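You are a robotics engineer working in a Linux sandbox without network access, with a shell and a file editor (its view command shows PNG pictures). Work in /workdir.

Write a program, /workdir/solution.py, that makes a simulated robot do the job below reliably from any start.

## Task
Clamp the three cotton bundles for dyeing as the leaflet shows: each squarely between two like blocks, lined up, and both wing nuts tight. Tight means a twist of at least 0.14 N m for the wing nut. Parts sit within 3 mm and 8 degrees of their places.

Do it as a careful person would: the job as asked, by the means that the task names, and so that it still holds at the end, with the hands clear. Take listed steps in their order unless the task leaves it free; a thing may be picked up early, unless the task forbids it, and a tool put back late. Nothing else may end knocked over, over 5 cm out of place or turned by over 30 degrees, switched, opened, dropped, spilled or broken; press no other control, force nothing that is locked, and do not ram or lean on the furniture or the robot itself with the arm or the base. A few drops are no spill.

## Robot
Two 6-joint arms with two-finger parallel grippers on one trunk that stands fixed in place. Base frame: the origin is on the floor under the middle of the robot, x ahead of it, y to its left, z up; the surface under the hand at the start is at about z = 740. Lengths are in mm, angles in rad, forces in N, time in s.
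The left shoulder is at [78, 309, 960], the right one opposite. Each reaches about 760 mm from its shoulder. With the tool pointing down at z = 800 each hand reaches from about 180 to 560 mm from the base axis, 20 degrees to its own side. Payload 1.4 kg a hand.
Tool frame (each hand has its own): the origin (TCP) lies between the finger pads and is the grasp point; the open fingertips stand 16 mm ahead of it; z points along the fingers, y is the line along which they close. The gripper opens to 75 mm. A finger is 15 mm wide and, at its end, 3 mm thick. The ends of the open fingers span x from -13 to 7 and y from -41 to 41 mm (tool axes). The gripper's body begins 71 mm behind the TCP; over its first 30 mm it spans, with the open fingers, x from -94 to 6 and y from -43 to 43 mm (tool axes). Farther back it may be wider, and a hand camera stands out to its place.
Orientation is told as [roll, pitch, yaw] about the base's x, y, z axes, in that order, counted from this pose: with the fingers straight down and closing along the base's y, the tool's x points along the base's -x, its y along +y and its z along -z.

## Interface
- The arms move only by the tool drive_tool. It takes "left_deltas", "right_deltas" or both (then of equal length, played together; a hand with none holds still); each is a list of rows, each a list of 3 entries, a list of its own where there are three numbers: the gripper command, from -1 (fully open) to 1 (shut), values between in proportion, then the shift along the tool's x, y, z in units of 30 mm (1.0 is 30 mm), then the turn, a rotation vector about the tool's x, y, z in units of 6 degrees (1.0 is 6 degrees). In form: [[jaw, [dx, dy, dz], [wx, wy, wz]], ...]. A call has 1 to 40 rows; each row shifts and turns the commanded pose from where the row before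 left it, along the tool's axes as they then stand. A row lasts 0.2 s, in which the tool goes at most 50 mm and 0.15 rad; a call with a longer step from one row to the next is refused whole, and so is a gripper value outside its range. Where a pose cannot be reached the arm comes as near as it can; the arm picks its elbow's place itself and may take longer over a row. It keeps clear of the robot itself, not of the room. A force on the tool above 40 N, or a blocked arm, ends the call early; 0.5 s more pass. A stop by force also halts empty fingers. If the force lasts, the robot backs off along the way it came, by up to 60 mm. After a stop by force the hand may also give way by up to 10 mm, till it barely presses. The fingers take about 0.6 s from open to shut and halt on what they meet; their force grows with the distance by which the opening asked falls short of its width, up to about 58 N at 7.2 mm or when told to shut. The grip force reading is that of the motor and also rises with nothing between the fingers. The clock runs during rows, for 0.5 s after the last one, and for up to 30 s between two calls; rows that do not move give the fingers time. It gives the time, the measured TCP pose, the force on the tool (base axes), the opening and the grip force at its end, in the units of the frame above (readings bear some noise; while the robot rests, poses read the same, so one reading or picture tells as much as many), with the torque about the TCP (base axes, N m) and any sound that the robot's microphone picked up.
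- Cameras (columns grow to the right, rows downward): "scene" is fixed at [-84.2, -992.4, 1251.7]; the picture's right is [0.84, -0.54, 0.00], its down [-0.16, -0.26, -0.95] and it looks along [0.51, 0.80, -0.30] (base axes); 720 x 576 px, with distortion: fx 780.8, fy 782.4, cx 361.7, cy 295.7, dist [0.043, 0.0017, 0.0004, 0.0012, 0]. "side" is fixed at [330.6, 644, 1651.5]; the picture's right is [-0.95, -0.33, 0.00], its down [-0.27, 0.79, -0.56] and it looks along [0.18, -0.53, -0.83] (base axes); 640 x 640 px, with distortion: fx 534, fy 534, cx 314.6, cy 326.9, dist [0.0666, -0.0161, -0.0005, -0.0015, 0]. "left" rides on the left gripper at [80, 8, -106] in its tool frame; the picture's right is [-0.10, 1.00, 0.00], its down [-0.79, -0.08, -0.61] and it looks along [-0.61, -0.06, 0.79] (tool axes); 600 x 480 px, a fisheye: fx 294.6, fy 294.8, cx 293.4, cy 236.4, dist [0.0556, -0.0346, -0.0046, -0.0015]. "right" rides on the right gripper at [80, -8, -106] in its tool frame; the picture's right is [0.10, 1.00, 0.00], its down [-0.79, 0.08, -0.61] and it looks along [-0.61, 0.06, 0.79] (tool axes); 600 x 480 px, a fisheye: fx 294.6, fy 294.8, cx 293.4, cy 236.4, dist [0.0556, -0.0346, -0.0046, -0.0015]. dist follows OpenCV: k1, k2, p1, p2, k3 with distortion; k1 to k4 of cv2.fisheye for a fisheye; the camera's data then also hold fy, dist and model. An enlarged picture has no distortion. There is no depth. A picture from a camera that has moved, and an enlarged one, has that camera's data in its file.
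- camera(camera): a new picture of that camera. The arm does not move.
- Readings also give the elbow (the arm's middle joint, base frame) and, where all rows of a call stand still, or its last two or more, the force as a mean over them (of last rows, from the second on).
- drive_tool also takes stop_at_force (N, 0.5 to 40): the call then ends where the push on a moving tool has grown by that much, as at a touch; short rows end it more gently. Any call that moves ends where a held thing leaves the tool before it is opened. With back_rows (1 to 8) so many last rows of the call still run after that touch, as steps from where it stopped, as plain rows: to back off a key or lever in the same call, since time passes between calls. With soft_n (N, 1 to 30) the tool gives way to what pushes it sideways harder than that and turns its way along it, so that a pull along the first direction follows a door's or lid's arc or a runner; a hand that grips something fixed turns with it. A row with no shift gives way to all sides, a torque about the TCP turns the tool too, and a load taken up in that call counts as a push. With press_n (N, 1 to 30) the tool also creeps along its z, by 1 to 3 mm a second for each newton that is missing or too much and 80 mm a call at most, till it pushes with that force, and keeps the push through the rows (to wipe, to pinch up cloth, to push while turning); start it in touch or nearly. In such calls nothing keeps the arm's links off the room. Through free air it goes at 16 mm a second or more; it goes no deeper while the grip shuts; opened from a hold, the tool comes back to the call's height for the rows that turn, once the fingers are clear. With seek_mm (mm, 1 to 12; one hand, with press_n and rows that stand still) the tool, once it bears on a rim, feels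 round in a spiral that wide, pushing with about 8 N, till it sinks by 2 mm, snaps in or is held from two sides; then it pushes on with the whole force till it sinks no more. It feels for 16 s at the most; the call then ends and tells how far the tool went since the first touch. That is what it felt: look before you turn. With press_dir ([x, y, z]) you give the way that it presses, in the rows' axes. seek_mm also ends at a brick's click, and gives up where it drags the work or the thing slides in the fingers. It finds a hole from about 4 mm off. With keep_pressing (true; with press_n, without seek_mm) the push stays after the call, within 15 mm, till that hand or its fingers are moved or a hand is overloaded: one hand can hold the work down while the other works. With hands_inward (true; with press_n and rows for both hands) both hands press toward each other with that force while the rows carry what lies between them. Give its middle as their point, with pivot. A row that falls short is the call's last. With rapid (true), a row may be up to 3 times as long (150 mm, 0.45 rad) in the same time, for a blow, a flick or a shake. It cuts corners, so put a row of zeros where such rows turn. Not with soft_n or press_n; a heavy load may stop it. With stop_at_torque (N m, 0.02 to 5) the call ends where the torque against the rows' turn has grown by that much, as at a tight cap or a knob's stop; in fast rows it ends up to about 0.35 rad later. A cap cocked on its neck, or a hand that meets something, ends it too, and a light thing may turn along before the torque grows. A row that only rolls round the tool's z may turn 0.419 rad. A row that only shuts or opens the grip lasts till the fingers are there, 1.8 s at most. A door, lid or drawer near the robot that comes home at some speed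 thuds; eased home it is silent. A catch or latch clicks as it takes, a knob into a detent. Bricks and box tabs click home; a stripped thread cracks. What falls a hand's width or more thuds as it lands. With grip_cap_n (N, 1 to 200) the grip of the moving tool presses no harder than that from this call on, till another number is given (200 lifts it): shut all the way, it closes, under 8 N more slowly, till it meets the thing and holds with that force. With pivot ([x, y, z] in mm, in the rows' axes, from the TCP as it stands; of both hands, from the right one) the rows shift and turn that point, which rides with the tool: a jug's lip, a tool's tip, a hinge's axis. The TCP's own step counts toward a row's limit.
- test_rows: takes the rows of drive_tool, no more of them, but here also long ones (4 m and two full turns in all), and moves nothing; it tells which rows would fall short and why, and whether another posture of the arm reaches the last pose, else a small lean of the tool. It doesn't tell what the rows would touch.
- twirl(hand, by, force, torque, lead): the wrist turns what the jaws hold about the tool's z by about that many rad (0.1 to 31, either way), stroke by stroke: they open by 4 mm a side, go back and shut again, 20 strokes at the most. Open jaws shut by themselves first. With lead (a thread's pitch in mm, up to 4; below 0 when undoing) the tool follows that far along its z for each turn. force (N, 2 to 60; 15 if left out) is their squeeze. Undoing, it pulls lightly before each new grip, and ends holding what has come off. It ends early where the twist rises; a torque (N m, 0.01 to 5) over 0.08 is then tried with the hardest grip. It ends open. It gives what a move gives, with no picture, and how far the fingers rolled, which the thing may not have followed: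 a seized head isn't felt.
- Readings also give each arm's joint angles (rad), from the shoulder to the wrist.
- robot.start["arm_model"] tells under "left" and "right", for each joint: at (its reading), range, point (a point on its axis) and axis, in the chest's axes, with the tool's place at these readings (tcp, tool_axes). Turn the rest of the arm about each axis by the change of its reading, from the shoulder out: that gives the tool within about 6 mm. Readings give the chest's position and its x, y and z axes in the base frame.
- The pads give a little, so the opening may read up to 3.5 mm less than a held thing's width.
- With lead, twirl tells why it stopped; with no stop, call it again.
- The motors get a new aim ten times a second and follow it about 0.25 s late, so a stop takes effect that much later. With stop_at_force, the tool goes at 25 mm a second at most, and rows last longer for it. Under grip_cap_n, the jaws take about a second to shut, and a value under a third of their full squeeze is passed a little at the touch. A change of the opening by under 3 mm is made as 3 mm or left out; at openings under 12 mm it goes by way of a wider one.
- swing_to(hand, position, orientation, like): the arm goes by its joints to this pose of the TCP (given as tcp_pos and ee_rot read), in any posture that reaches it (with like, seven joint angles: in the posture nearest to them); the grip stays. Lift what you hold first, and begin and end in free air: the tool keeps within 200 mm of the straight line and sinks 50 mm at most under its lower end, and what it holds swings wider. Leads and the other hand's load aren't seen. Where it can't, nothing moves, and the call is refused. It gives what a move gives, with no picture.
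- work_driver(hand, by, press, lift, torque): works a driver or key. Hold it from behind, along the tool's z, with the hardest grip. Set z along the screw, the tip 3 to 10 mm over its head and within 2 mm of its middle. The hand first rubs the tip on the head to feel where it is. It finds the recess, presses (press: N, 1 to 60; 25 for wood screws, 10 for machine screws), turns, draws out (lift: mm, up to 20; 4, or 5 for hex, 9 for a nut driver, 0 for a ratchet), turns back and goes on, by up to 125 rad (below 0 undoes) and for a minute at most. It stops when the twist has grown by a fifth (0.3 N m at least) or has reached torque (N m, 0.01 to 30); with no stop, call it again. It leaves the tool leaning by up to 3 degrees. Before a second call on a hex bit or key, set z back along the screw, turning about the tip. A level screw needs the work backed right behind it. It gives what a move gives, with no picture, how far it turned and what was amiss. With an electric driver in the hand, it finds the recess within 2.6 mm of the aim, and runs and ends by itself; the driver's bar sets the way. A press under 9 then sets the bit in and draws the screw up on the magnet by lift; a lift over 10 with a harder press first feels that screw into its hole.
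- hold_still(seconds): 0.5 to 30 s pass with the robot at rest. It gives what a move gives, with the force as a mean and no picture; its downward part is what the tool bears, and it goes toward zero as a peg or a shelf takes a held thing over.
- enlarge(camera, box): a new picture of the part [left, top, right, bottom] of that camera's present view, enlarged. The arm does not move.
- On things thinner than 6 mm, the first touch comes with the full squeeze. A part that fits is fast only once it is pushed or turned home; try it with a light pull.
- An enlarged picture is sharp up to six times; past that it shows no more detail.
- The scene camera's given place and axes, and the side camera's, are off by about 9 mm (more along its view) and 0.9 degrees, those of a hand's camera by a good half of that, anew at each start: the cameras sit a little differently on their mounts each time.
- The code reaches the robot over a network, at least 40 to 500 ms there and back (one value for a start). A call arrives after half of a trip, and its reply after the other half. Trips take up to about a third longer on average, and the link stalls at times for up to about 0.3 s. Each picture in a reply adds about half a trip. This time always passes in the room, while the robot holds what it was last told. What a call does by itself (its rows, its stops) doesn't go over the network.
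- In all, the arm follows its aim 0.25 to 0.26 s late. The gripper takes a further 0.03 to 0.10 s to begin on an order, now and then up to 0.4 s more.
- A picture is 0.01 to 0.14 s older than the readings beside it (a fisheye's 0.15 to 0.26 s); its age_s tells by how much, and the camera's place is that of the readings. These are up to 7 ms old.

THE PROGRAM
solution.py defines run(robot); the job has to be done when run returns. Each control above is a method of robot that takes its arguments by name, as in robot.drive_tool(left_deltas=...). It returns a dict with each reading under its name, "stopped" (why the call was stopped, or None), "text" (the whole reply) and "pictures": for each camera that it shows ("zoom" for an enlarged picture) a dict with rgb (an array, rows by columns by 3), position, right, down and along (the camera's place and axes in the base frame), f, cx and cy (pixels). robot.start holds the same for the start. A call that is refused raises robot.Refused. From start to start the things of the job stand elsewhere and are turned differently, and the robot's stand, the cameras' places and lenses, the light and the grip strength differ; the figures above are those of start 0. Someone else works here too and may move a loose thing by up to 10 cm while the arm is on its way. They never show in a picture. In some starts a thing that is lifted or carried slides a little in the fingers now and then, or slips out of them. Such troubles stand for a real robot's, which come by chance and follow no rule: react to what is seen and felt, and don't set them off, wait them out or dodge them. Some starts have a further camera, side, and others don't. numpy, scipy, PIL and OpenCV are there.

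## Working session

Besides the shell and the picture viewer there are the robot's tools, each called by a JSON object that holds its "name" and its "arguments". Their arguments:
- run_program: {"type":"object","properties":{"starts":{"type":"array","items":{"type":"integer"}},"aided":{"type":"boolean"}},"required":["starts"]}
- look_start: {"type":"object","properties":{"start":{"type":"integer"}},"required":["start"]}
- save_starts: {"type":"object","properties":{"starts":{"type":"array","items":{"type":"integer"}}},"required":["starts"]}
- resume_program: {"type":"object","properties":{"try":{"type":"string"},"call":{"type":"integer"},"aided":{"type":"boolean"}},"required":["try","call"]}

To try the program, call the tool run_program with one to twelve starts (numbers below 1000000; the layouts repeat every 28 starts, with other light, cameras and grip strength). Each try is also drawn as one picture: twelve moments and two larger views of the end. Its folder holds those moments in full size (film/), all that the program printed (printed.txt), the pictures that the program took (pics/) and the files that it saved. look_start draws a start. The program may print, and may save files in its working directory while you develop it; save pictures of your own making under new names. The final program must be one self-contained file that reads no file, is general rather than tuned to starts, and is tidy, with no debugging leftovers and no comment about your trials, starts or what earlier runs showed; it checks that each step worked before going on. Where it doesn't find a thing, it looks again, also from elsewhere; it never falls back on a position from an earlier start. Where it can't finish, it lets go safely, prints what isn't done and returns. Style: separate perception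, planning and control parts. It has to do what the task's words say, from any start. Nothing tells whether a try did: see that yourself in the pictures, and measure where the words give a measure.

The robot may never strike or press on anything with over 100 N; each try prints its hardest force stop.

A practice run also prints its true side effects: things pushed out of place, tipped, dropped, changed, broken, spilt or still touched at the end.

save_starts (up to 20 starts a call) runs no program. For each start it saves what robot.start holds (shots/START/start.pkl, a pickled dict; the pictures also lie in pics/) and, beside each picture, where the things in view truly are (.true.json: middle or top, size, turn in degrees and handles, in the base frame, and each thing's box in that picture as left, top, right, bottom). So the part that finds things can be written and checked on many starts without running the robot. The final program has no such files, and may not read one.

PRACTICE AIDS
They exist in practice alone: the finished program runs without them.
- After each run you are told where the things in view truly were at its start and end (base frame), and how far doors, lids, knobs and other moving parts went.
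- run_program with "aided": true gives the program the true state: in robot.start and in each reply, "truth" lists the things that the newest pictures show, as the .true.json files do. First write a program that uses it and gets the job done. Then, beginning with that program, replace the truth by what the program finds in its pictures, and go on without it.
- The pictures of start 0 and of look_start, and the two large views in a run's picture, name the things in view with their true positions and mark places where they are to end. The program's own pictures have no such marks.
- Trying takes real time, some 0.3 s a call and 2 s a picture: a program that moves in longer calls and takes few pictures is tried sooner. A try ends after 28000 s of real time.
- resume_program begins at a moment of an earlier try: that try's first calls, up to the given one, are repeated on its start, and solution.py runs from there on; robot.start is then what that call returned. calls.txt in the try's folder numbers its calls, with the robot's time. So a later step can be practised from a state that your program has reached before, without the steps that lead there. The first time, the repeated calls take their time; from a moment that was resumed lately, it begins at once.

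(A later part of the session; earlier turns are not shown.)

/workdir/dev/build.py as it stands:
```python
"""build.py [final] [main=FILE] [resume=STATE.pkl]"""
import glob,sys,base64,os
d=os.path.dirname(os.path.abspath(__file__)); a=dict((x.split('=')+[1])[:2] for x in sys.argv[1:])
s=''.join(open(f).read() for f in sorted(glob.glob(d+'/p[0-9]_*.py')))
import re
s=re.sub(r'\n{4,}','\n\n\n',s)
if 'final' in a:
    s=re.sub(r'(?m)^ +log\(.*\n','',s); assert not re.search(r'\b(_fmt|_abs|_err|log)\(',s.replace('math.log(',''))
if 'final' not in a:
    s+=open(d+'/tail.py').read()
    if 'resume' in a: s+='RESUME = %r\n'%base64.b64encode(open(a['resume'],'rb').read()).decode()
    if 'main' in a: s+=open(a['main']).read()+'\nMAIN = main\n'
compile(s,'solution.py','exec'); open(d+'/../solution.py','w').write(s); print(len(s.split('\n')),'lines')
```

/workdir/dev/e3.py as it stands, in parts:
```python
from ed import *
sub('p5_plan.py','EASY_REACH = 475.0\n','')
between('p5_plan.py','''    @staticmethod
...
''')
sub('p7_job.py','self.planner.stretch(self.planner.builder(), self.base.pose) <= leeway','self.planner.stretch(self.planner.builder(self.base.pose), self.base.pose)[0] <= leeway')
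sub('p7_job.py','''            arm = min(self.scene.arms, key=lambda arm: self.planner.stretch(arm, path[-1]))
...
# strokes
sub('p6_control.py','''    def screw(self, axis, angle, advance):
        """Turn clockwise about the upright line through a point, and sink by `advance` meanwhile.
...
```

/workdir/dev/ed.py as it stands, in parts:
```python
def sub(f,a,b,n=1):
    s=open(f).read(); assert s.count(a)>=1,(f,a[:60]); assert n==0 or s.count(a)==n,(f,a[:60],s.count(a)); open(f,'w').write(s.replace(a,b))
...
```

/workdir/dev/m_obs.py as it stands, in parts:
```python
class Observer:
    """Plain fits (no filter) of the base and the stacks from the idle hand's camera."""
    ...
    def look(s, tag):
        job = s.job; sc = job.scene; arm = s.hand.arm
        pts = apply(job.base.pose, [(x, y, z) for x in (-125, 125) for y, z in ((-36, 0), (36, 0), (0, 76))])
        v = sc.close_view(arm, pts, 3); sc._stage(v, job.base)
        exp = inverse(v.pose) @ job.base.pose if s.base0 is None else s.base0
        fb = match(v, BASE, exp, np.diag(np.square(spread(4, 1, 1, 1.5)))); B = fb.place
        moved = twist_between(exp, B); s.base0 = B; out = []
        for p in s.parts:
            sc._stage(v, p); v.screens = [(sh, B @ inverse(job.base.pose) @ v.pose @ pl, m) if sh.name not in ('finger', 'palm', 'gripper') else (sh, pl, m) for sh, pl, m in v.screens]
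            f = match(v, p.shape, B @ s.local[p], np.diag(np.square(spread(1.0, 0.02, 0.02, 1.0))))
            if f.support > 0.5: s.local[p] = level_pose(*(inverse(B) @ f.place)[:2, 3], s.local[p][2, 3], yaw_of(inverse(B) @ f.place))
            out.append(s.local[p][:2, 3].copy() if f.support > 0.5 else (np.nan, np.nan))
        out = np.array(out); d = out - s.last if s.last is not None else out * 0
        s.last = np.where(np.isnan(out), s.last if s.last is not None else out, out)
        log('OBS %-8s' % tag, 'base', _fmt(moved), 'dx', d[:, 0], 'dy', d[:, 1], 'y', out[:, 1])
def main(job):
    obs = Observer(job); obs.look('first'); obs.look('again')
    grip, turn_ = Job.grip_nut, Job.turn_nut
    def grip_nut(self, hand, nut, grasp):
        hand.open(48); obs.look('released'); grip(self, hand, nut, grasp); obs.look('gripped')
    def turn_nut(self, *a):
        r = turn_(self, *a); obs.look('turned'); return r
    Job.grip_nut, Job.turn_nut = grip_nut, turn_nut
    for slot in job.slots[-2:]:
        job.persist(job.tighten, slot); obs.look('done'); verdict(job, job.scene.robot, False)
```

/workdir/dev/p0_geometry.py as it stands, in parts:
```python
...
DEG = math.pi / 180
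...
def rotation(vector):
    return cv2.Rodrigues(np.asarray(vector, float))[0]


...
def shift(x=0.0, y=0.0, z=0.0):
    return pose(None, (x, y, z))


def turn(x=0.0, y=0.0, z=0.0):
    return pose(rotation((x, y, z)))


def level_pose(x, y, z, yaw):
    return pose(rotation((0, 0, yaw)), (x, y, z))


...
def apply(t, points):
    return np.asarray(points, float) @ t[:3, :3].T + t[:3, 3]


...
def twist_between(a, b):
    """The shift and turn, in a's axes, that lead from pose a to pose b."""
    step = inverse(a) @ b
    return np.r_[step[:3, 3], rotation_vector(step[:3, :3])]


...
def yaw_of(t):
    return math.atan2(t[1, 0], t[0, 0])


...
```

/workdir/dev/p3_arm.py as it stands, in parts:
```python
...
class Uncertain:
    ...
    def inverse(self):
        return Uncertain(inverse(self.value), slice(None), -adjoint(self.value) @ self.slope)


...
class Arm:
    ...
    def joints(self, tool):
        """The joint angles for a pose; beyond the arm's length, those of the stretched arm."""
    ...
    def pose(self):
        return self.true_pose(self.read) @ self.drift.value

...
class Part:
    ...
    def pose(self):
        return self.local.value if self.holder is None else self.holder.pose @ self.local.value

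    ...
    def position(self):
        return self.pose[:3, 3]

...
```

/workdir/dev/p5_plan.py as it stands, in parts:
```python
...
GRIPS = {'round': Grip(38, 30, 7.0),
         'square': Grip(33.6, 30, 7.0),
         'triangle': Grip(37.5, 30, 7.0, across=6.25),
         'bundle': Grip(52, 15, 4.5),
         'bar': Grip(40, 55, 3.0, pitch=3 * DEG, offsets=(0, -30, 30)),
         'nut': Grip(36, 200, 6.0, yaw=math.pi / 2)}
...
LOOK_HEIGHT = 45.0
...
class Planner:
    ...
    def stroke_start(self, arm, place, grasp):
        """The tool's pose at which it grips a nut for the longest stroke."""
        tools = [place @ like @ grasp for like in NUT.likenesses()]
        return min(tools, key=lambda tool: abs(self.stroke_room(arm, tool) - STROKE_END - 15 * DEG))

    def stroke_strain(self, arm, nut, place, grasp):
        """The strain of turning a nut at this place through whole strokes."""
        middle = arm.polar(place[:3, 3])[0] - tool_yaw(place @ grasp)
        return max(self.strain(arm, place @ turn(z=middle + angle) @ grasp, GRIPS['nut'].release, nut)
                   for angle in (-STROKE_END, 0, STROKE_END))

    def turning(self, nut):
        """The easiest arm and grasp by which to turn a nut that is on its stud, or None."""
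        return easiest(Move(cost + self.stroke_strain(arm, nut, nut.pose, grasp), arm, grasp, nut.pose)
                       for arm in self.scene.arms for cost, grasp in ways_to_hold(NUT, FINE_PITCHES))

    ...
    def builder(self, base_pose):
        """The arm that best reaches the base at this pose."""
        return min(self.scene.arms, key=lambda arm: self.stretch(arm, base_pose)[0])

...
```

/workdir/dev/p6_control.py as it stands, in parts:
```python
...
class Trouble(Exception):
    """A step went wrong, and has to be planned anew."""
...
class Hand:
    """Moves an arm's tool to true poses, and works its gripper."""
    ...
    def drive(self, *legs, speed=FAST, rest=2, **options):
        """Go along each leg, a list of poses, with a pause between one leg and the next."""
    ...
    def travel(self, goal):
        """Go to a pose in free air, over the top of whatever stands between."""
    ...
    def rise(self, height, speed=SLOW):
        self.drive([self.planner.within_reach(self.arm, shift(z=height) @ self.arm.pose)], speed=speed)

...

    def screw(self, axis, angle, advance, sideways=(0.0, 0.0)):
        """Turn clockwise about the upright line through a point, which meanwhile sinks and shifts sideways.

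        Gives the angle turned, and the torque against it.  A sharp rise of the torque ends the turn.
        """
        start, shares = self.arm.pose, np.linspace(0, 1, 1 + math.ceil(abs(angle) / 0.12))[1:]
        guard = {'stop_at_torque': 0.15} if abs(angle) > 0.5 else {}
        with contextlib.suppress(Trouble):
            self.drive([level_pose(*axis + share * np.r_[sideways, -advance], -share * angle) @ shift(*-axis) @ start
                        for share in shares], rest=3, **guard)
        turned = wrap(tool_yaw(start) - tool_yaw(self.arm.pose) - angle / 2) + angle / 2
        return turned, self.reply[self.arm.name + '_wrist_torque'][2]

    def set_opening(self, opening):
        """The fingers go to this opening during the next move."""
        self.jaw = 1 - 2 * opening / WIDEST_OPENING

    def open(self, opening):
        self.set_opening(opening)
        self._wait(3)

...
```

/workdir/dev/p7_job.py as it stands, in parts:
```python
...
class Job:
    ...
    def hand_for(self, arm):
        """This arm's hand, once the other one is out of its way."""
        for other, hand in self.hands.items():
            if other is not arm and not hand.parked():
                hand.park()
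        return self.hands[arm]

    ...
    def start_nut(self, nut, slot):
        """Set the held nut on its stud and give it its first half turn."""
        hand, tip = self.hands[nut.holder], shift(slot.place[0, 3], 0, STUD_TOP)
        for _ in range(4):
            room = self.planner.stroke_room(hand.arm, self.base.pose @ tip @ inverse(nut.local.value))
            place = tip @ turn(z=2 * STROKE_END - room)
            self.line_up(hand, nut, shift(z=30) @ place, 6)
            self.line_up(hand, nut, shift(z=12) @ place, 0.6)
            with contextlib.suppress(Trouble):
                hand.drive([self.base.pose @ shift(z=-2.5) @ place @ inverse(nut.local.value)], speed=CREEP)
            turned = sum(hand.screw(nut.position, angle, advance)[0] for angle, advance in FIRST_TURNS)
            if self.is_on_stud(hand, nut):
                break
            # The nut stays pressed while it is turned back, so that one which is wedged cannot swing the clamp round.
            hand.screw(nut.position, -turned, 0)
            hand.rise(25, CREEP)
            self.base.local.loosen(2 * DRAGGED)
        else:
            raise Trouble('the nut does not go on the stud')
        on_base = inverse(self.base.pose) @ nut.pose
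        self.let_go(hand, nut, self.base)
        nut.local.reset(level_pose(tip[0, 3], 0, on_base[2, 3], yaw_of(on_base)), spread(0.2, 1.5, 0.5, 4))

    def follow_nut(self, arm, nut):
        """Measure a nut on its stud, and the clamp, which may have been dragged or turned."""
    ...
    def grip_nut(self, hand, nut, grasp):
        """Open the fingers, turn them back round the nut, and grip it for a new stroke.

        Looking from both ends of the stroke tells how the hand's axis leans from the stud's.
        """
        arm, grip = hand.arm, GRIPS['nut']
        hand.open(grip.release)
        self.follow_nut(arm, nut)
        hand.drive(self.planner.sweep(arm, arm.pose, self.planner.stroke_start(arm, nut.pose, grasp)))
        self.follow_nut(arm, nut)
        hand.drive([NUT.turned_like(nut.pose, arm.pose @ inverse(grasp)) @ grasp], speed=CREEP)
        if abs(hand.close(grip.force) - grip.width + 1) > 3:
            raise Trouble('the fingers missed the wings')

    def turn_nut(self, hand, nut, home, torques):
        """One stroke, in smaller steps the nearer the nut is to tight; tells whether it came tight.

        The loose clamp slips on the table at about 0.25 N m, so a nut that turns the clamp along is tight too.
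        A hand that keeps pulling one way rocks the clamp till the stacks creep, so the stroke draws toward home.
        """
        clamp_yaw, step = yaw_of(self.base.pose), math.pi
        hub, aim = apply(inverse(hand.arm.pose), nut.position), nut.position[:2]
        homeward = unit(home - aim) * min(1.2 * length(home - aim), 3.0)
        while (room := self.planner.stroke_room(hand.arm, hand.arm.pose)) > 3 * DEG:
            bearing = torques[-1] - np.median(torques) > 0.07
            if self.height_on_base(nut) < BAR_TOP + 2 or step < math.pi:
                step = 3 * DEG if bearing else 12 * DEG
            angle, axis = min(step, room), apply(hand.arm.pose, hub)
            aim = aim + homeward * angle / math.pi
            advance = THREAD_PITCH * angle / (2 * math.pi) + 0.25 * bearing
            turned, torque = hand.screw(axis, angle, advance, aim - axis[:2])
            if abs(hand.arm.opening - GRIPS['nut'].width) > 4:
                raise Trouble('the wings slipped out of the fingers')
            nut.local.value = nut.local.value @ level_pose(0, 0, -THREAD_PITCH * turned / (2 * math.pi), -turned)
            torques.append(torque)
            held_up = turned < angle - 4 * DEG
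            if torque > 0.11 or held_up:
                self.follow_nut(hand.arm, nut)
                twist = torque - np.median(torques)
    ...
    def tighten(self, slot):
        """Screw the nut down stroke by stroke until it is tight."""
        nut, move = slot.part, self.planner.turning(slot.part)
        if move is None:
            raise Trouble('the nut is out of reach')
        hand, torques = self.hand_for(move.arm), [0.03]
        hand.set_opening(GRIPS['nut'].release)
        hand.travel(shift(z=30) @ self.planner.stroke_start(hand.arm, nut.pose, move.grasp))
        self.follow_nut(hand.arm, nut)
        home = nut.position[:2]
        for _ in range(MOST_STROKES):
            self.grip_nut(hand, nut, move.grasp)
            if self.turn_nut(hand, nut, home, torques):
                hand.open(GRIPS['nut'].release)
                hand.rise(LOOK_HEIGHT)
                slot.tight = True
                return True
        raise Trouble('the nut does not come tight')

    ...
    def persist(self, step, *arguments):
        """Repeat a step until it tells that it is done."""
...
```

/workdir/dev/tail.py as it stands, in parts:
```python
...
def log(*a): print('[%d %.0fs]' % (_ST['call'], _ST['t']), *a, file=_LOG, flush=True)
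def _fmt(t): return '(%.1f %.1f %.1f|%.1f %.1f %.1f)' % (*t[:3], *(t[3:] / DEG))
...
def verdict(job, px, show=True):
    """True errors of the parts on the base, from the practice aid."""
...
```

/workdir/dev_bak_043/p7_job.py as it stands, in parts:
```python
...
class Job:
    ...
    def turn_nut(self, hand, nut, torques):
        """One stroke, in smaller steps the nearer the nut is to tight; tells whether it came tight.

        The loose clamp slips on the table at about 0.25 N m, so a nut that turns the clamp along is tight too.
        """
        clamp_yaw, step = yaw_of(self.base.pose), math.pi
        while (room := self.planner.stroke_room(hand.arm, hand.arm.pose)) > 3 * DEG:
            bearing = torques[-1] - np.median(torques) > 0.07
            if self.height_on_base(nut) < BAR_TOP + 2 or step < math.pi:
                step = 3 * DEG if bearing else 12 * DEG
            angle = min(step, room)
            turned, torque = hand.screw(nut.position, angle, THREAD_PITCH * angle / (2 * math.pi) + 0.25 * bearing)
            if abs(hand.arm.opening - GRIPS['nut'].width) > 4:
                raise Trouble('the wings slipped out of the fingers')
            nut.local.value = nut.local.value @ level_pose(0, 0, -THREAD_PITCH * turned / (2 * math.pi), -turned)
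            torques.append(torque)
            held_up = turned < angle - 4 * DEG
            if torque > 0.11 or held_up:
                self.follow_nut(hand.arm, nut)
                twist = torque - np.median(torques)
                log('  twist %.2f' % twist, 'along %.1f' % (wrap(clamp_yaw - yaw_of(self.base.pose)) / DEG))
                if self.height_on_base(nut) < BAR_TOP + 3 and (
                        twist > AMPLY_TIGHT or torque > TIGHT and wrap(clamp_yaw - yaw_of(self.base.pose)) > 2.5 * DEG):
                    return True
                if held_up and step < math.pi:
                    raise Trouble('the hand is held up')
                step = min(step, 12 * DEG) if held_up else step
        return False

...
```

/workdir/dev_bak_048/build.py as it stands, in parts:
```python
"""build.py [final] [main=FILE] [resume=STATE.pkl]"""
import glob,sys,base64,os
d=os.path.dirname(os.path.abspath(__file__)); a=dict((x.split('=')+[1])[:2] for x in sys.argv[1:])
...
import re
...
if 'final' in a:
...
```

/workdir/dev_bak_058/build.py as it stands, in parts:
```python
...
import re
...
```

```bash
cd /workdir/dev; export OMP_NUM_THREADS=1 OPENBLAS_NUM_THREADS=1
sed -n '1,/^def main/p' m_obs.py | sed '$d' > obs.py
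python - <<'E'
s=open('obs.py').read()
s=s[:s.index("        for p in s.parts:")]+"""        if getattr(s, 'ref', None) is None: s.ref = B
        h = job.hands[job.planner.builder(job.base.pose)]
        log('OBS %-8s' % tag, 'step', _fmt(moved), 'all', _fmt(twist_between(s.ref, B)), 'F', np.round(h.reply[h.arm.name + '_force'], 0), 'z %.1f' % h.arm.read[2, 3])
"""
open('obs.py','w').write(s)
open('m_press.py','w').write(s+'''
def main(job):
    obs = Observer(job); obs.look('first'); obs.look('again')
    for slot in job.slots[-2:]:
        nut, move = slot.part, job.planner.turning(slot.part)
        hand, torques = job.hand_for(move.arm), [0.03]
        hand.set_opening(GRIPS['nut'].release)
        hand.travel(shift(z=30) @ job.planner.stroke_start(hand.arm, nut.pose, move.grasp))
        job.follow_nut(hand.arm, nut)
        home = nut.position[:2]
        for k in range(4):
            job.grip_nut(hand, nut, move.grasp); obs.look('gripped')
            job.turn_nut(hand, nut, home, torques); obs.look('turned')
            start = hand.arm.pose
            for d in (1, 2, 3):
                hand.drive([shift(z=-d) @ start]); obs.look('press %d' % d)
            hand.open(48); obs.look('released')
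        hand.rise(45)
''')
E
python build.py main=m_press.py resume=../runs/073_start290/state_0516.pkl; ls ../runs | tail -5
```

```text
2579 lines
074_start290
075_start290
076_start290
077_start290
078_start290
```

{"name": "resume_program", "arguments": {"try": "073_start290", "call": 516, "aided": true}}

```text
start 290: the program ran to its end; ended at 1277 s after 150 calls; force stops 0; side effects: none; picture: runs/079_start290/film.png
truly, at the start (base frame, mm): dye clamp base middle [456.0, 288.0, 784.0], turned 136.0 degrees; round resist block middle [439.0, 466.0, 748.0], turned 171.0 degrees; round resist block middle [632.0, 566.0, 748.0], turned -55.0 degrees; folded cotton bundle middle [513.0, 8.0, 750.0], turned -91.0 degrees; square resist block middle [434.0, 554.0, 748.0], turned -80.0 degrees; square resist block middle [566.0, 652.0, 748.0], turned -119.0 degrees; folded cotton bundle middle [601.0, -49.0, 750.0], turned -118.0 degrees; triangle resist block middle [522.0, 540.0, 748.0], turned -85.0 degrees; triangle resist block middle [547.0, 462.0, 748.0], turned -94.0 degrees; folded cotton bundle middle [420.0, -217.0, 750.0], turned 93.0 degrees; clamp bar middle [662.0, 233.0, 746.0], turned -91.0 degrees; wing nut middle [384.0, 70.0, 750.0], turned 154.0 degrees; wing nut middle [420.0, -79.0, 750.0], turned -73.0 degrees
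truly, at the end (base frame, mm): dye clamp base middle [441.0, 301.0, 784.0], turned 129.0 degrees; round resist block middle [489.0, 242.0, 760.0], turned 31.0 degrees; round resist block middle [488.0, 242.0, 796.0], turned -69.0 degrees; folded cotton bundle middle [489.0, 242.0, 778.0], turned -141.0 degrees; square resist block middle [441.0, 301.0, 760.0], turned -52.0 degrees; square resist block middle [442.0, 300.0, 796.0], turned -141.0 degrees; folded cotton bundle middle [393.0, 360.0, 778.0], turned -141.0 degrees; triangle resist block middle [402.0, 361.0, 760.0], turned -111.0 degrees; triangle resist block middle [403.0, 359.0, 796.0], turned -111.0 degrees; folded cotton bundle middle [442.0, 301.0, 778.0], turned 129.0 degrees; clamp bar middle [441.0, 302.0, 810.0], turned -51.0 degrees; wing nut middle [360.0, 402.0, 830.0], turned -160.0 degrees; wing nut middle [523.0, 200.0, 830.0], turned 172.0 degrees
ro(-0 -0|0) sq(0 0|-1) tr(1 -0|-0) bu(-0 -0|0) bu(-1 -1|0) bu(0 0|0) ro(1 1|-0) sq(-1 -0|0) tr(-2 0|-0) ba(1 -1|0) nu(-0 -0|830) nu(-1 -1|830)
calls 666 sim 1276.0 cpu 48 missing []
```

```bash
cd /workdir/dev; grep OBS ../runs/079*/log.txt | cut -c1-140
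```

```text
[521 979s] OBS first    step (-2.8 9.5 2.8|-0.2 0.5 -2.6) all (0.0 0.0 0.0|0.0 0.0 0.0) F [ 0. -0.  0.] z 938.9
[522 979s] OBS again    step (-0.1 0.3 0.0|-0.0 0.0 -0.1) all (-0.1 0.3 0.0|-0.0 0.0 -0.1) F [ 0. -0.  0.] z 938.9
[531 999s] OBS gripped  step (0.4 -0.5 -0.3|-0.1 -0.0 0.3) all (0.3 -0.2 -0.2|-0.1 -0.0 0.3) F [-1.  0. -1.] z 844.8
[533 1009s] OBS turned   step (0.0 -0.6 0.4|-1.1 -0.1 0.1) all (0.3 -0.8 0.2|-1.2 -0.1 0.4) F [-1.  0.  0.] z 844.9
[535 1012s] OBS press 1  step (0.4 -1.3 -0.4|0.0 -0.1 0.4) all (0.8 -2.2 -0.1|-1.2 -0.2 0.8) F [ 3. -1.  3.] z 844.8
[537 1014s] OBS press 2  step (-0.7 2.4 0.4|0.1 0.1 -0.7) all (0.1 0.2 0.3|-1.1 -0.1 0.1) F [1. 0. 4.] z 844.3
[539 1017s] OBS press 3  step (-1.1 3.6 0.1|1.0 0.2 -0.9) all (-1.0 3.9 0.3|-0.1 0.1 -0.9) F [2. 0. 8.] z 842.9
[541 1019s] OBS released step (-0.1 0.4 0.1|0.1 0.0 -0.1) all (-1.1 4.2 0.4|0.0 0.2 -1.0) F [-1.  2.  1.] z 841.1
[548 1035s] OBS gripped  step (0.2 0.4 0.1|-0.0 0.0 -0.1) all (-0.9 4.7 0.5|-0.0 0.2 -1.1) F [ 3. -0.  1.] z 844.7
[550 1044s] OBS turned   step (0.4 -1.2 0.0|-0.5 -0.1 0.4) all (-0.5 3.4 0.5|-0.5 0.1 -0.7) F [0. 0. 2.] z 844.4
[552 1046s] OBS press 1  step (0.0 -0.3 -0.1|0.0 -0.0 0.1) all (-0.4 3.1 0.4|-0.5 0.1 -0.6) F [ 3. -0.  3.] z 844.2
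[554 1049s] OBS press 2  step (0.1 0.0 -0.1|0.0 -0.0 -0.0) all (-0.4 3.2 0.3|-0.4 0.1 -0.6) F [ 3. -0.  7.] z 843.6
[556 1051s] OBS press 3  step (-0.7 2.5 0.4|0.2 0.2 -0.7) all (-1.0 5.6 0.7|-0.3 0.2 -1.3) F [-0. -0.  7.] z 843.1
[558 1054s] OBS released step (-0.1 -0.2 -0.2|0.3 -0.0 0.1) all (-1.0 5.5 0.5|0.0 0.2 -1.2) F [-1. -0.  0.] z 839.7
[565 1070s] OBS gripped  step (0.9 -1.5 -0.4|-0.0 -0.1 0.4) all (-0.2 3.9 0.1|0.0 0.1 -0.8) F [-2. -0.  0.] z 843.5
[567 1078s] OBS turned   step (-0.3 1.0 0.1|-0.1 0.0 -0.3) all (-0.5 4.9 0.2|-0.1 0.1 -1.1) F [ 0. -0.  0.] z 843.2
[569 1081s] OBS press 1  step (-0.2 0.1 0.0|-0.0 -0.0 0.1) all (-0.7 5.1 0.2|-0.1 0.1 -1.0) F [ 2. -1. -0.] z 843.1
[571 1083s] OBS press 2  step (0.2 -0.0 -0.1|0.1 0.0 -0.1) all (-0.5 5.0 0.1|-0.1 0.1 -1.1) F [ 3. -1.  3.] z 842.7
[573 1086s] OBS press 3  step (-0.1 -0.0 -0.1|0.0 -0.0 0.1) all (-0.5 5.0 0.1|-0.0 0.1 -1.0) F [ 3. -0.  6.] z 841.9
[575 1089s] OBS released step (0.1 -0.1 0.0|0.0 0.0 0.0) all (-0.5 4.9 0.1|0.0 0.1 -1.0) F [-1. -0.  1.] z 840.6
[582 1104s] OBS gripped  step (0.8 -1.7 -0.5|0.0 -0.1 0.4) all (0.3 3.2 -0.4|0.0 0.0 -0.5) F [ 1. -1. -1.] z 841.9
[584 1113s] OBS turned   step (-0.2 0.5 0.6|-0.8 0.0 -0.1) all (0.2 3.7 0.1|-0.8 0.1 -0.7) F [ 1. -0.  2.] z 841.9
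[586 1116s] OBS press 1  step (0.0 -0.0 -0.0|0.0 -0.0 -0.0) all (0.2 3.7 0.1|-0.8 0.1 -0.7) F [ 3. -1.  3.] z 841.8
[588 1118s] OBS press 2  step (0.0 -0.0 -0.1|0.0 -0.0 0.0) all (0.2 3.7 0.0|-0.8 0.1 -0.7) F [ 4. -1.  6.] z 841.2
[590 1121s] OBS press 3  step (0.0 0.0 -0.1|0.1 -0.0 0.0) all (0.3 3.7 -0.1|-0.7 0.1 -0.6) F [-0. -0.  7.] z 840.8
[592 1123s] OBS released step (0.0 0.3 -0.4|0.7 0.0 -0.1) all (0.3 4.0 -0.5|0.0 0.1 -0.7) F [-2. -0.  0.] z 838.8
[602 1146s] OBS gripped  step (0.9 -2.1 -0.5|-0.0 -0.1 0.5) all (1.1 1.9 -1.0|0.0 -0.0 -0.2) F [ 0. -0.  1.] z 845.0
[604 1155s] OBS turned   step (0.0 -0.6 0.6|-1.3 -0.0 0.2) all (1.1 1.3 -0.4|-1.3 -0.1 0.0) F [1. 1. 4.] z 845.4
[606 1157s] OBS press 1  step (-0.0 0.1 -0.0|0.1 0.0 0.0) all (1.1 1.5 -0.4|-1.2 -0.1 0.0) F [-1. -0.  5.] z 845.1
[608 1160s] OBS press 2  step (-0.0 0.1 -0.1|0.1 0.0 0.0) all (1.1 1.6 -0.5|-1.1 -0.1 0.1) F [ 2.  2. 10.] z 844.6
[610 1162s] OBS press 3  step (-0.2 0.6 -0.6|1.2 0.0 -0.2) all (0.9 2.1 -1.2|0.1 -0.0 -0.1) F [-0.  1. 11.] z 843.0
[612 1165s] OBS released step (0.0 0.1 0.1|0.0 -0.0 0.0) all (0.9 2.2 -1.1|0.1 -0.0 -0.1) F [ 0. -0.  1.] z 840.3
[619 1181s] OBS gripped  step (-0.1 0.0 0.0|-0.0 -0.0 -0.0) all (0.8 2.2 -1.1|0.0 -0.0 -0.1) F [ 0. -0. -1.] z 845.6
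[621 1190s] OBS turned   step (0.0 -0.2 0.4|-0.9 -0.0 0.3) all (0.8 1.9 -0.7|-0.9 -0.1 0.2) F [-2. -1.  1.] z 845.6
[623 1192s] OBS press 1  step (0.0 0.0 -0.0|0.0 0.0 -0.0) all (0.8 2.0 -0.7|-0.9 -0.1 0.1) F [0. 0. 3.] z 845.4
[625 1195s] OBS press 2  step (-0.1 0.3 -0.1|0.2 0.0 -0.0) all (0.7 2.2 -0.9|-0.7 -0.1 0.1) F [0. 2. 7.] z 844.9
[627 1197s] OBS press 3  step (-0.1 0.3 -0.2|0.4 0.0 -0.0) all (0.6 2.6 -1.1|-0.3 -0.0 0.1) F [ 0.  2. 11.] z 844.0
[629 1200s] OBS released step (-0.1 0.2 -0.1|0.3 -0.0 0.0) all (0.5 2.8 -1.2|0.0 -0.1 0.1) F [-1. -1.  1.] z 841.1
[636 1216s] OBS gripped  step (0.1 -0.3 -0.1|0.1 0.0 -0.1) all (0.5 2.5 -1.3|0.1 -0.0 -0.0) F [1. 0. 0.] z 845.1
[638 1225s] OBS turned   step (-1.9 0.3 0.2|-0.5 -0.0 0.3) all (-1.3 2.9 -1.0|-0.4 -0.1 0.3) F [-1.  0.  0.] z 845.0
[640 1228s] OBS press 1  step (-0.0 0.1 -0.0|0.1 0.0 0.0) all (-1.4 3.0 -1.1|-0.4 -0.1 0.3) F [ 0. -0.  2.] z 844.8
[642 1230s] OBS press 2  step (-0.1 0.0 -0.1|0.0 -0.0 0.0) all (-1.5 3.0 -1.1|-0.4 -0.1 0.3) F [0. 1. 8.] z 844.1
[644 1233s] OBS press 3  step (0.1 0.1 -0.3|0.3 0.0 -0.1) all (-1.4 3.1 -1.4|-0.0 -0.0 0.3) F [ 0. -0. 12.] z 843.4
[646 1236s] OBS released step (-0.1 0.2 0.1|0.0 -0.0 0.0) all (-1.5 3.3 -1.3|0.0 -0.0 0.3) F [-0.  0.  1.] z 840.4
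[653 1251s] OBS gripped  step (0.3 0.4 -0.1|0.1 0.0 0.0) all (-1.2 3.8 -1.4|0.1 -0.0 0.3) F [-0. -0.  1.] z 844.6
[656 1262s] OBS turned   step (-0.2 -0.1 0.3|-0.6 -0.0 0.1) all (-1.4 3.6 -1.1|-0.5 -0.0 0.4) F [-1.  1.  1.] z 844.7
[658 1265s] OBS press 1  step (0.0 -0.1 -0.1|0.0 0.0 0.0) all (-1.4 3.5 -1.2|-0.5 -0.0 0.4) F [-2. -1.  3.] z 844.5
[660 1268s] OBS press 2  step (-0.1 0.0 -0.1|0.1 0.0 -0.0) all (-1.4 3.5 -1.3|-0.4 -0.0 0.4) F [1. 1. 8.] z 844.2
[662 1270s] OBS press 3  step (-0.1 0.3 -0.3|0.5 0.0 -0.0) all (-1.6 3.8 -1.5|0.0 -0.0 0.4) F [ 0.  2. 12.] z 843.0
[664 1273s] OBS released step (-0.0 0.2 0.1|0.1 0.0 -0.0) all (-1.6 4.1 -1.4|0.1 -0.0 0.3) F [-0. -0.  1.] z 839.7
```

```bash
cd /workdir/dev; export OMP_NUM_THREADS=1 OPENBLAS_NUM_THREADS=1
python - <<'E'
s=open('obs.py').read()
open('m_press.py','w').write(s+'''
def main(job):
    obs = Observer(job); obs.look('first'); obs.look('again')
    for slot in job.slots[-2:]:
        nut, move = slot.part, job.planner.turning(slot.part)
        hand, torques = job.hand_for(move.arm), [0.03]
        hand.set_opening(GRIPS['nut'].release)
        hand.travel(shift(z=30) @ job.planner.stroke_start(hand.arm, nut.pose, move.grasp))
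        job.follow_nut(hand.arm, nut)
        home = nut.position[:2]
        for k in range(4):
            job.grip_nut(hand, nut, move.grasp); obs.look('gripped')
            stud = inverse(hand.arm.pose) @ job.base.pose @ shift(*nut.local.value[:3, 3]); B = job.base.pose @ shift(*nut.local.value[:3, 3])
            def show(tag, B):
                now = inverse(B) @ hand.arm.pose @ stud
                log('EST', tag, 'off', np.round(now[:3, 3], 1), 'roll %.2f pitch %.2f' % (-now[1, 2] / DEG, now[0, 2] / DEG), 'joints', np.round(hand.arm.joints(hand.arm.read) / DEG, 1))
            show('gripped', B)
            job.turn_nut(hand, nut, home, torques); obs.look('turned'); show('turned', B)
            if k % 2:
                now = inverse(B) @ hand.arm.pose @ stud
                goal = B @ level_pose(*now[:3, 3], yaw_of(now)) @ inverse(stud)
                hand.drive([goal]); obs.look('righted'); show('righted', B)
            job.follow_nut(hand.arm, nut); show('held+seen', job.base.pose @ shift(*nut.local.value[:3, 3]))
            hand.open(48); obs.look('released'); show('released', job.base.pose @ shift(*nut.local.value[:3, 3]))
            job.follow_nut(hand.arm, nut); show('rel+seen', job.base.pose @ shift(*nut.local.value[:3, 3]))
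        hand.rise(45)
''')
E
python build.py main=m_press.py resume=../runs/073_start290/state_0516.pkl
```

```text
2587 lines
```

{"name": "resume_program", "arguments": {"try": "073_start290", "call": 516, "aided": true}}

```text
start 290: the program ran to its end; ended at 1244 s after 125 calls; force stops 0; side effects: none; picture: runs/080_start290/film.png
truly, at the start (base frame, mm): dye clamp base middle [456.0, 288.0, 784.0], turned 136.0 degrees; round resist block middle [439.0, 466.0, 748.0], turned 171.0 degrees; round resist block middle [632.0, 566.0, 748.0], turned -55.0 degrees; folded cotton bundle middle [513.0, 8.0, 750.0], turned -91.0 degrees; square resist block middle [434.0, 554.0, 748.0], turned -80.0 degrees; square resist block middle [566.0, 652.0, 748.0], turned -119.0 degrees; folded cotton bundle middle [601.0, -49.0, 750.0], turned -118.0 degrees; triangle resist block middle [522.0, 540.0, 748.0], turned -85.0 degrees; triangle resist block middle [547.0, 462.0, 748.0], turned -94.0 degrees; folded cotton bundle middle [420.0, -217.0, 750.0], turned 93.0 degrees; clamp bar middle [662.0, 233.0, 746.0], turned -91.0 degrees; wing nut middle [384.0, 70.0, 750.0], turned 154.0 degrees; wing nut middle [420.0, -79.0, 750.0], turned -73.0 degrees
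truly, at the end (base frame, mm): dye clamp base middle [442.0, 302.0, 784.0], turned 128.0 degrees; round resist block middle [488.0, 242.0, 760.0], turned 30.0 degrees; round resist block middle [488.0, 242.0, 796.0], turned -70.0 degrees; folded cotton bundle middle [489.0, 242.0, 778.0], turned -142.0 degrees; square resist block middle [442.0, 302.0, 760.0], turned -53.0 degrees; square resist block middle [442.0, 301.0, 796.0], turned -142.0 degrees; folded cotton bundle middle [394.0, 361.0, 778.0], turned -142.0 degrees; triangle resist block middle [403.0, 362.0, 760.0], turned -112.0 degrees; triangle resist block middle [404.0, 360.0, 796.0], turned -112.0 degrees; folded cotton bundle middle [442.0, 302.0, 778.0], turned 128.0 degrees; clamp bar middle [442.0, 302.0, 810.0], turned -52.0 degrees; wing nut middle [361.0, 404.0, 830.0], turned -158.0 degrees; wing nut middle [522.0, 200.0, 830.0], turned 169.0 degrees
ro(0 1|-0) sq(-0 0|-1) tr(1 1|-0) bu(-0 -0|0) bu(-0 0|0) bu(0 2|0) ro(0 1|-0) sq(-1 1|0) tr(-1 1|-0) ba(-0 0|0) nu(0 -0|830) nu(0 1|830)
calls 641 sim 1243.1 cpu 50 missing []
```

```bash
cd /workdir/dev; grep -E "OBS|EST" ../runs/080*/log.txt | sed -E 's/ all \(.*\) F/ F/; s/^\[[0-9]+ [0-9]+s\] //' | cut -c1-130
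```

```text
OBS first    step (-2.4 8.2 2.6|-0.3 0.4 -2.2) F [ 0. -0.  0.] z 938.9
OBS again    step (-0.5 1.6 0.3|0.0 0.1 -0.4) F [ 0. -0.  0.] z 938.9
OBS gripped  step (1.1 -2.0 -0.6|-0.0 -0.1 0.7) F [-1.  0. -1.] z 844.8
EST gripped off [-0. -0. -0.] roll 0.00 pitch 0.00 joints [-10.8  47.9  52.8  76.4  10.8  87.1]
OBS turned   step (-0.7 -0.4 0.2|-0.5 -0.1 -0.0) F [ 2. -0.  1.] z 844.5
EST turned off [ 1.6  0.3 -0.5] roll -1.01 pitch 0.44 joints [-11.2  46.3  55.8  74.2 -16.3 -91.8]
EST held+seen off [ 0.7 -0.6 -0.8] roll -0.85 pitch 0.26 joints [-11.4  46.9  54.7  74.7 -16.2 -91.7]
OBS released step (0.7 -1.9 -0.8|0.5 -0.1 0.4) F [-1. -1. -1.] z 844.9
EST released off [ 2.6 -0.2 -0.3] roll -0.88 pitch 0.44 joints [-11.2  46.2  55.7  74.2 -16.3 -91.9]
EST rel+seen off [ 0.2 -0.4 -0.4] roll -1.12 pitch 0.36 joints [-11.4  46.8  54.8  74.5 -16.2 -91.8]
OBS gripped  step (-1.0 3.7 0.7|0.0 0.2 -0.9) F [ 3. -1.  1.] z 845.0
EST gripped off [ 0.  0. -0.] roll 0.00 pitch 0.00 joints [-11.   47.6  53.3  76.1  11.2  87.6]
OBS turned   step (-1.7 5.5 1.3|-0.4 0.3 -1.5) F [-1.  0. -0.] z 844.8
EST turned off [ 1.6 -1.8 -0.4] roll -0.76 pitch 0.41 joints [-10.9  46.6  55.1  74.9 -16.7 -91.9]
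OBS righted  step (-0.3 0.0 -0.2|0.5 -0.0 0.2) F [-3.  2.  0.] z 844.4
EST righted off [ 1.6 -2.4 -0.7] roll -0.24 pitch 0.04 joints [-10.8  47.5  53.5  76.3 -16.8 -92.3]
EST held+seen off [ 0.9 -2.1  0.4] roll 0.07 pitch 0.09 joints [-10.9  48.1  52.5  76.7 -16.8 -92.2]
OBS released step (0.3 -0.1 -0.1|0.0 0.0 -0.1) F [-2.  0. -0.] z 844.6
EST released off [ 2.3 -0.9  0.7] roll 0.01 pitch 0.09 joints [-11.   47.5  53.4  76.3 -16.7 -92.3]
EST rel+seen off [ 0.8 -2.2  0.5] roll 0.20 pitch 0.10 joints [-11.1  48.1  52.5  76.7 -16.7 -92.3]
OBS gripped  step (0.8 -1.8 -0.4|-0.1 -0.1 0.6) F [ 2. -1.  1.] z 844.0
EST gripped off [ 0. -0.  0.] roll 0.00 pitch 0.00 joints [-11.   48.1  52.6  76.6  11.   87.9]
OBS turned   step (0.6 -1.8 0.0|-0.8 -0.1 0.4) F [-2. -0.  1.] z 844.1
EST turned off [ 0.9 -0.9 -0. ] roll -0.58 pitch 0.82 joints [-11.   45.9  56.5  73.6 -16.7 -91.9]
EST held+seen off [-0.4 -0.9 -0.1] roll -0.50 pitch 0.62 joints [-11.1  46.5  55.5  74.1 -16.6 -91.8]
OBS released step (-0.6 2.3 -0.0|0.8 0.1 -0.6) F [-0. -1. -1.] z 843.3
EST released off [ 1.3 -0.8 -0.5] roll -0.76 pitch 0.75 joints [-11.   45.9  56.7  73.3 -16.5 -92. ]
EST rel+seen off [-0.5 -1.4 -0.6] roll -0.97 pitch 0.60 joints [-11.1  46.6  55.6  73.8 -16.4 -92. ]
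OBS gripped  step (1.1 -1.5 -0.5|0.0 -0.1 0.4) F [-1.  0. -0.] z 842.8
EST gripped off [ 0. -0. -0.] roll 0.00 pitch 0.00 joints [-11.   47.6  53.7  75.7  11.2  87.9]
OBS turned   step (-1.0 2.1 0.5|-0.1 0.2 -0.7) F [-2. -0.  0.] z 843.1
EST turned off [1.8 1.  0.4] roll -0.17 pitch 0.57 joints [-11.1  46.4  55.8  74.5 -17.1 -91.9]
OBS righted  step (-0.0 -0.2 -0.4|0.1 -0.1 0.1) F [-3.  0.  0.] z 842.3
EST righted off [ 1.6  0.6 -0.4] roll -0.01 pitch 0.36 joints [-11.1  46.9  55.2  74.9 -17.  -91.9]
EST held+seen off [ 1.3 -1.5 -0.5] roll -0.38 pitch 0.25 joints [-11.2  47.4  54.2  75.3 -16.9 -91.8]
OBS released step (0.1 -0.1 -0.1|0.0 -0.0 0.0) F [-2.  0. -0.] z 844.1
EST released off [ 2.  -1.9  1.4] roll -0.51 pitch 0.52 joints [-11.1  46.9  54.7  75.2 -17.  -92.2]
EST rel+seen off [-0.1 -2.5  1.6] roll -0.64 pitch 0.30 joints [-11.3  47.6  53.6  75.7 -16.9 -92.1]
OBS gripped  step (0.8 -2.3 -0.6|0.0 -0.1 0.6) F [-2. -0.  0.] z 845.5
EST gripped off [ 0. -0.  0.] roll 0.00 pitch 0.00 joints [ 21.3  16.  103.1  58.1  11.4  86.6]
OBS turned   step (-0.2 -0.0 0.4|-0.9 -0.0 0.1) F [-1.  1.  2.] z 845.7
EST turned off [ 1.6 -0.7  0.5] roll -1.62 pitch 0.30 joints [ 21.2  14.  105.8  56.2 -16.2 -92.8]
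EST held+seen off [ 1.6 -2.1 -0.2] roll -1.24 pitch 0.40 joints [ 21.   14.4 105.4  56.2 -16.2 -92.6]
OBS released step (-0.0 0.6 -0.5|0.9 0.0 -0.1) F [-1.  0. -1.] z 845.1
EST released off [ 1.3 -0.5 -0.4] roll -0.95 pitch 0.88 joints [ 21.2  14.3 105.5  56.5 -16.8 -93.4]
EST rel+seen off [-0.5 -0.6 -0.1] roll -1.06 pitch 0.82 joints [ 21.   14.6 105.1  56.6 -16.7 -93.2]
OBS gripped  step (-0.0 0.2 -0.1|0.1 0.0 0.0) F [0. 0. 2.] z 844.9
EST gripped off [ 0. -0.  0.] roll 0.00 pitch 0.00 joints [ 21.4  16.  103.2  58.3  11.3  88.3]
OBS turned   step (0.1 -0.0 0.3|-0.7 -0.0 0.3) F [-1.  1.  0.] z 845.1
EST turned off [ 1.1 -0.3  0.4] roll -1.49 pitch 0.55 joints [ 21.2  14.2 105.7  56.  -16.5 -90.9]
OBS righted  step (-0.3 0.6 -0.1|1.0 0.0 -0.2) F [-1.  1.  1.] z 844.6
EST righted off [ 0.8 -1.5  0.1] roll -0.32 pitch 0.09 joints [ 21.2  15.6 103.8  57.8 -16.4 -91.2]
EST held+seen off [ 0.9 -1.6 -0.2] roll -0.61 pitch 0.12 joints [ 21.   15.9 103.5  57.8 -16.4 -91. ]
OBS released step (0.1 -0.4 -0.2|-0.3 -0.0 0.1) F [ 2. -0. -0.] z 844.4
EST released off [ 2.1  0.8 -0.1] roll -0.38 pitch 0.17 joints [ 21.1  15.6 103.9  58.  -16.5 -91.3]
EST rel+seen off [ 0.7 -0.4 -0.3] roll -0.29 pitch 0.09 joints [ 20.9  15.9 103.5  58.1 -16.4 -91.2]
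OBS gripped  step (-0.2 -0.3 -0.1|0.1 0.0 -0.1) F [-0.  1.  1.] z 845.4
EST gripped off [ 0.  0. -0.] roll 0.00 pitch 0.00 joints [ 21.3  15.8 103.4  58.1  11.3  88.4]
OBS turned   step (-0.6 -0.0 0.4|-0.8 -0.0 0.1) F [ 1. -0. -0.] z 845.7
EST turned off [ 0.7 -1.8  0.9] roll -1.50 pitch 0.55 joints [ 20.8  14.3 105.4  56.2 -16.2 -91. ]
EST held+seen off [ 0.7 -1.8  0.7] roll -0.97 pitch 0.46 joints [ 20.6  14.5 105.1  56.3 -16.2 -90.9]
OBS released step (0.1 0.3 -0.5|0.7 0.0 -0.0) F [-1. -2.  0.] z 845.9
EST released off [ 1.6 -0.9  0.9] roll -0.68 pitch 0.85 joints [ 21.   14.4 105.1  56.7 -16.7 -91.6]
EST rel+seen off [-0.8 -0.5  1.2] roll -0.77 pitch 0.72 joints [ 20.8  14.7 104.8  56.6 -16.5 -91.3]
OBS gripped  step (-0.1 0.3 0.1|-0.0 0.0 -0.0) F [-1. -1. -0.] z 844.5
EST gripped off [-0. -0.  0.] roll 0.00 pitch 0.00 joints [ 21.   15.9 103.5  58.   11.5  89.1]
OBS turned   step (0.1 -0.4 0.3|-0.6 -0.0 0.1) F [ 0. -0.  3.] z 844.3
EST turned off [ 1.4 -0.7 -0. ] roll -0.79 pitch 0.92 joints [ 21.4  14.7 105.2  56.4 -17.  -90.9]
OBS righted  step (-0.1 0.3 -0.3|0.6 0.0 -0.0) F [-2.  1.  0.] z 844.2
EST righted off [ 0.7 -1.3  0.1] roll -0.36 pitch 0.22 joints [ 21.   15.4 104.3  57.2 -16.5 -90.8]
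EST held+seen off [ 0.5 -1.2  0.1] roll -0.36 pitch 0.25 joints [ 20.8  15.6 104.   57.3 -16.4 -90.7]
OBS released step (0.1 -0.1 -0.1|0.1 -0.0 0.0) F [ 0. -0.  0.] z 844.4
EST released off [ 2.2 -0.9  0.6] roll -0.13 pitch 0.23 joints [ 21.1  15.6 103.9  57.7 -16.5 -90.9]
EST rel+seen off [ 0.3 -1.7  0.6] roll -0.01 pitch 0.17 joints [ 20.8  16.  103.4  57.8 -16.4 -90.7]
```

```bash
cd /workdir/dev; for d in ../runs/067_*; do grep "  nut (" $d/log.txt | awk 'NR==10||NR==40' | sed -E 's/.*base //' | tr '\n' ' '; echo; done; sed -n 1,120p p0_geometry.py | grep -n -A6 "def level_pose\|def flat_on_table\|def yaw_of\|def blend\|def tilt_of"
```

```text
51:def level_pose(x, y, z, yaw):
52-    return pose(rotation((0, 0, yaw)), (x, y, z))
53-
54-
55-def tool_pose(position, yaw, pitch=0.0):
56-    """The tool heading along yaw, its fingers raised forward from straight down by pitch."""
57-    return pose(rotation((0, 0, yaw)) @ rotation((0, -pitch, 0)) @ FINGERS_DOWN, position)
--
86:def blend(a, b, share):
87-    return a @ twist_pose(twist_between(a, b) * share)
88-
89-
90:def yaw_of(t):
91-    return math.atan2(t[1, 0], t[0, 0])
92-
93-
94:def tilt_of(t):
95-    return math.acos(min(1.0, abs(t[2, 2])))
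96-
97-
98:def flat_on_table(t):
99-    return level_pose(*t[:2, 3], TABLE_Z, yaw_of(t))
100-
101-
102-def wrap(angle, period=2 * math.pi):
103-    return (angle + period / 2) % period - period / 2
104-grep: ../runs/067_start290/log.txt: No such file or directory
grep: ../runs/067_start291/log.txt: No such file or directory
grep: ../runs/067_start292/log.txt: No such file or directory
grep: ../runs/067_start293/log.txt: No such file or directory
grep: ../runs/067_start294/log.txt: No such file or directory
grep: ../runs/067_start295/log.txt: No such file or directory
grep: ../runs/067_start296/log.txt: No such file or directory
grep: ../runs/067_start297/log.txt: No such file or directory
grep: ../runs/067_start298/log.txt: No such file or directory
grep: ../runs/067_start299/log.txt: No such file or directory
grep: ../runs/067_start300/log.txt: No such file or directory
grep: ../runs/067_start301/log.txt: No such file or directory
```

```bash
cd /workdir/dev; for f in $(ls -t ../runs/*/log.txt | sed -n 5,30p); do n=$(grep -c " nut " $f); if [ $n -gt 40 ]; then echo -n "$(dirname $f | cut -c9-) "; grep -E " nut .* base " $f | awk 'NR==10||NR==40' | sed -E 's/.*base //' | tr '\n' ' '; echo; fi; done
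```

```text
073_start290 (434.5 308.0 740.9 yaw 129.5 tilt 0.7) (440.0 309.7 741.0 yaw 127.7 tilt 0.6) 
073_start296 (408.8 149.8 740.5 yaw -74.6 tilt 0.6) (405.7 146.2 740.8 yaw -75.4 tilt 0.6) 
065_start281 
063_start250 
063_start233 
063_start235 
063_start231 
063_start240 
```

```bash
cd /workdir/dev; export OMP_NUM_THREADS=1 OPENBLAS_NUM_THREADS=1; cp -r /workdir/dev /workdir/dev_bak_080; cat ed.py; python - <<'E'
from ed import *
sub('p6_control.py', '''    def screw(self, axis, angle, advance, sideways=(0.0, 0.0)):
        """Turn clockwise about the upright line through a point, which meanwhile sinks and shifts sideways.

        Gives the angle turned, and the torque against it.  A sharp rise of the torque ends the turn.
        """
        start, shares = self.arm.pose, np.linspace(0, 1, 1 + math.ceil(abs(angle) / 0.12))[1:]
        guard = {'stop_at_torque': 0.15} if abs(angle) > 0.5 else {}
        with contextlib.suppress(Trouble):
            self.drive([level_pose(*axis + share * np.r_[sideways, -advance], -share * angle) @ shift(*-axis) @ start
                        for share in shares], rest=3, **guard)
''', '''    def screw(self, hub, angle, advance, sideways=(0.0, 0.0)):
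        """Turn a nut, given by its pose in the tool's frame, clockwise while it sinks and shifts sideways.

        Gives the angle turned, and the torque against it.  A sharp rise of the torque ends the turn.
        """
        start = self.arm.pose
        helix = self.planner.helix(start @ hub, angle, np.r_[sideways, -advance])
        guard = {'stop_at_torque': 0.15} if abs(angle) > 0.5 else {}
        with contextlib.suppress(Trouble):
            self.drive([place @ inverse(hub) for place in helix], rest=3, **guard)
''')
sub('p5_plan.py', '''    def stroke_strain(self''', '''    def helix(self, start, angle, step):
        """The poses by which a nut, kept square to the base, turns clockwise from a pose and shifts by a step."""
        base = self.scene.base.pose
        yaw = yaw_of(inverse(base) @ start)
        return [pose(base[:3, :3] @ rotation((0, 0, yaw - share * angle)), start[:3, 3] + share * step)
                for share in np.linspace(0, 1, 2 + int(abs(angle) / 0.12))[1:]]

    def stroke_strain(self''')
sub('p7_job.py', "hand.screw(nut.position, angle, advance)[0] for", "hand.screw(nut.local.value, angle, advance)[0] for")
sub('p7_job.py', "hand.screw(nut.position, -turned, 0)", "hand.screw(nut.local.value, -turned, 0)")
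sub('p7_job.py', '''        """Open the fingers, turn them back round the nut, and grip it for a new stroke.

        Looking from both ends of the stroke tells how the hand's axis leans from the stud's.
        """
        arm, grip = hand.arm, GRIPS['nut']
        hand.open(grip.release)
        self.follow_nut(arm, nut)
''', '''        """Turn the open fingers back round the nut and grip it; gives where its hub then is in the tool's frame.

        Looking from both ends of the stroke tells how the hand's axis leans from the stud's.
        """
        arm, grip = hand.arm, GRIPS['nut']
        self.follow_nut(arm, nut)
''')
sub('p7_job.py', '''            raise Trouble('the fingers missed the wings')

    def turn_nut(self, hand, nut, home, torques):
''', '''            raise Trouble('the fingers missed the wings')
        return inverse(arm.pose) @ pose(self.base.pose[:3, :3], nut.position)

    def turn_nut(self, hand, nut, hub, home, torques):
''')
sub('p7_job.py', '''        A hand that keeps pulling one way rocks the clamp till the stacks creep, so the stroke draws toward home.
        """
        clamp_yaw, step = yaw_of(self.base.pose), math.pi
        hub, aim = apply(inverse(hand.arm.pose), nut.position), nut.position[:2]
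''', '''        The stroke draws a little toward home, lest the clamp wander over the table.
        """
        clamp_yaw, step, aim = yaw_of(self.base.pose), math.pi, nut.position[:2]
''')
sub('p7_job.py', '''            angle, axis = min(step, room), apply(hand.arm.pose, hub)
''', '''            angle = min(step, room)
''')
sub('p7_job.py', "hand.screw(axis, angle, advance, aim - axis[:2])", "hand.screw(hub, angle, advance, aim - (hand.arm.pose @ hub)[:2, 3])")
sub('p7_job.py', '''            self.grip_nut(hand, nut, move.grasp)
            if self.turn_nut(hand, nut, home, torques):
                hand.open(GRIPS['nut'].release)
                hand.rise(LOOK_HEIGHT)
                slot.tight = True
                return True
''', '''            hub = self.grip_nut(hand, nut, move.grasp)
            slot.tight = self.turn_nut(hand, nut, hub, home, torques)
            hand.screw(hub, 0, 1.0)      # a clamp that is let go while it tilts drops back and jolts the stacks
            hand.open(GRIPS['nut'].release)
            if slot.tight:
                hand.rise(LOOK_HEIGHT)
                return True
''')
s=open('obs.py').read()
open('m_obs.py','w').write(s+'''
def main(job):
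    obs = Observer(job); obs.look('first'); obs.look('again')
    opn, turn_ = Hand.open, Job.turn_nut
    def open_(self, w):
        obs.look('righted'); opn(self, w); obs.look('released')
    def turn_nut(self, *a):
        obs.look('gripped'); r = turn_(self, *a); obs.look('turned'); return r
    Hand.open, Job.turn_nut = open_, turn_nut
    for slot in job.slots[-2:]:
        job.persist(job.tighten, slot); obs.look('done'); verdict(job, job.scene.robot, False)
''')
E
python build.py main=m_obs.py resume=../runs/073_start290/state_0516.pkl
```

```text
def sub(f,a,b,n=1):
    s=open(f).read(); assert s.count(a)>=1,(f,a[:60]); assert n==0 or s.count(a)==n,(f,a[:60],s.count(a)); open(f,'w').write(s.replace(a,b))
def between(f,a,b,new):
    s=open(f).read(); i=s.index(a); j=s.index(b,i) if b else len(s); open(f,'w').write(s[:i]+new+s[j:])
2579 lines
```

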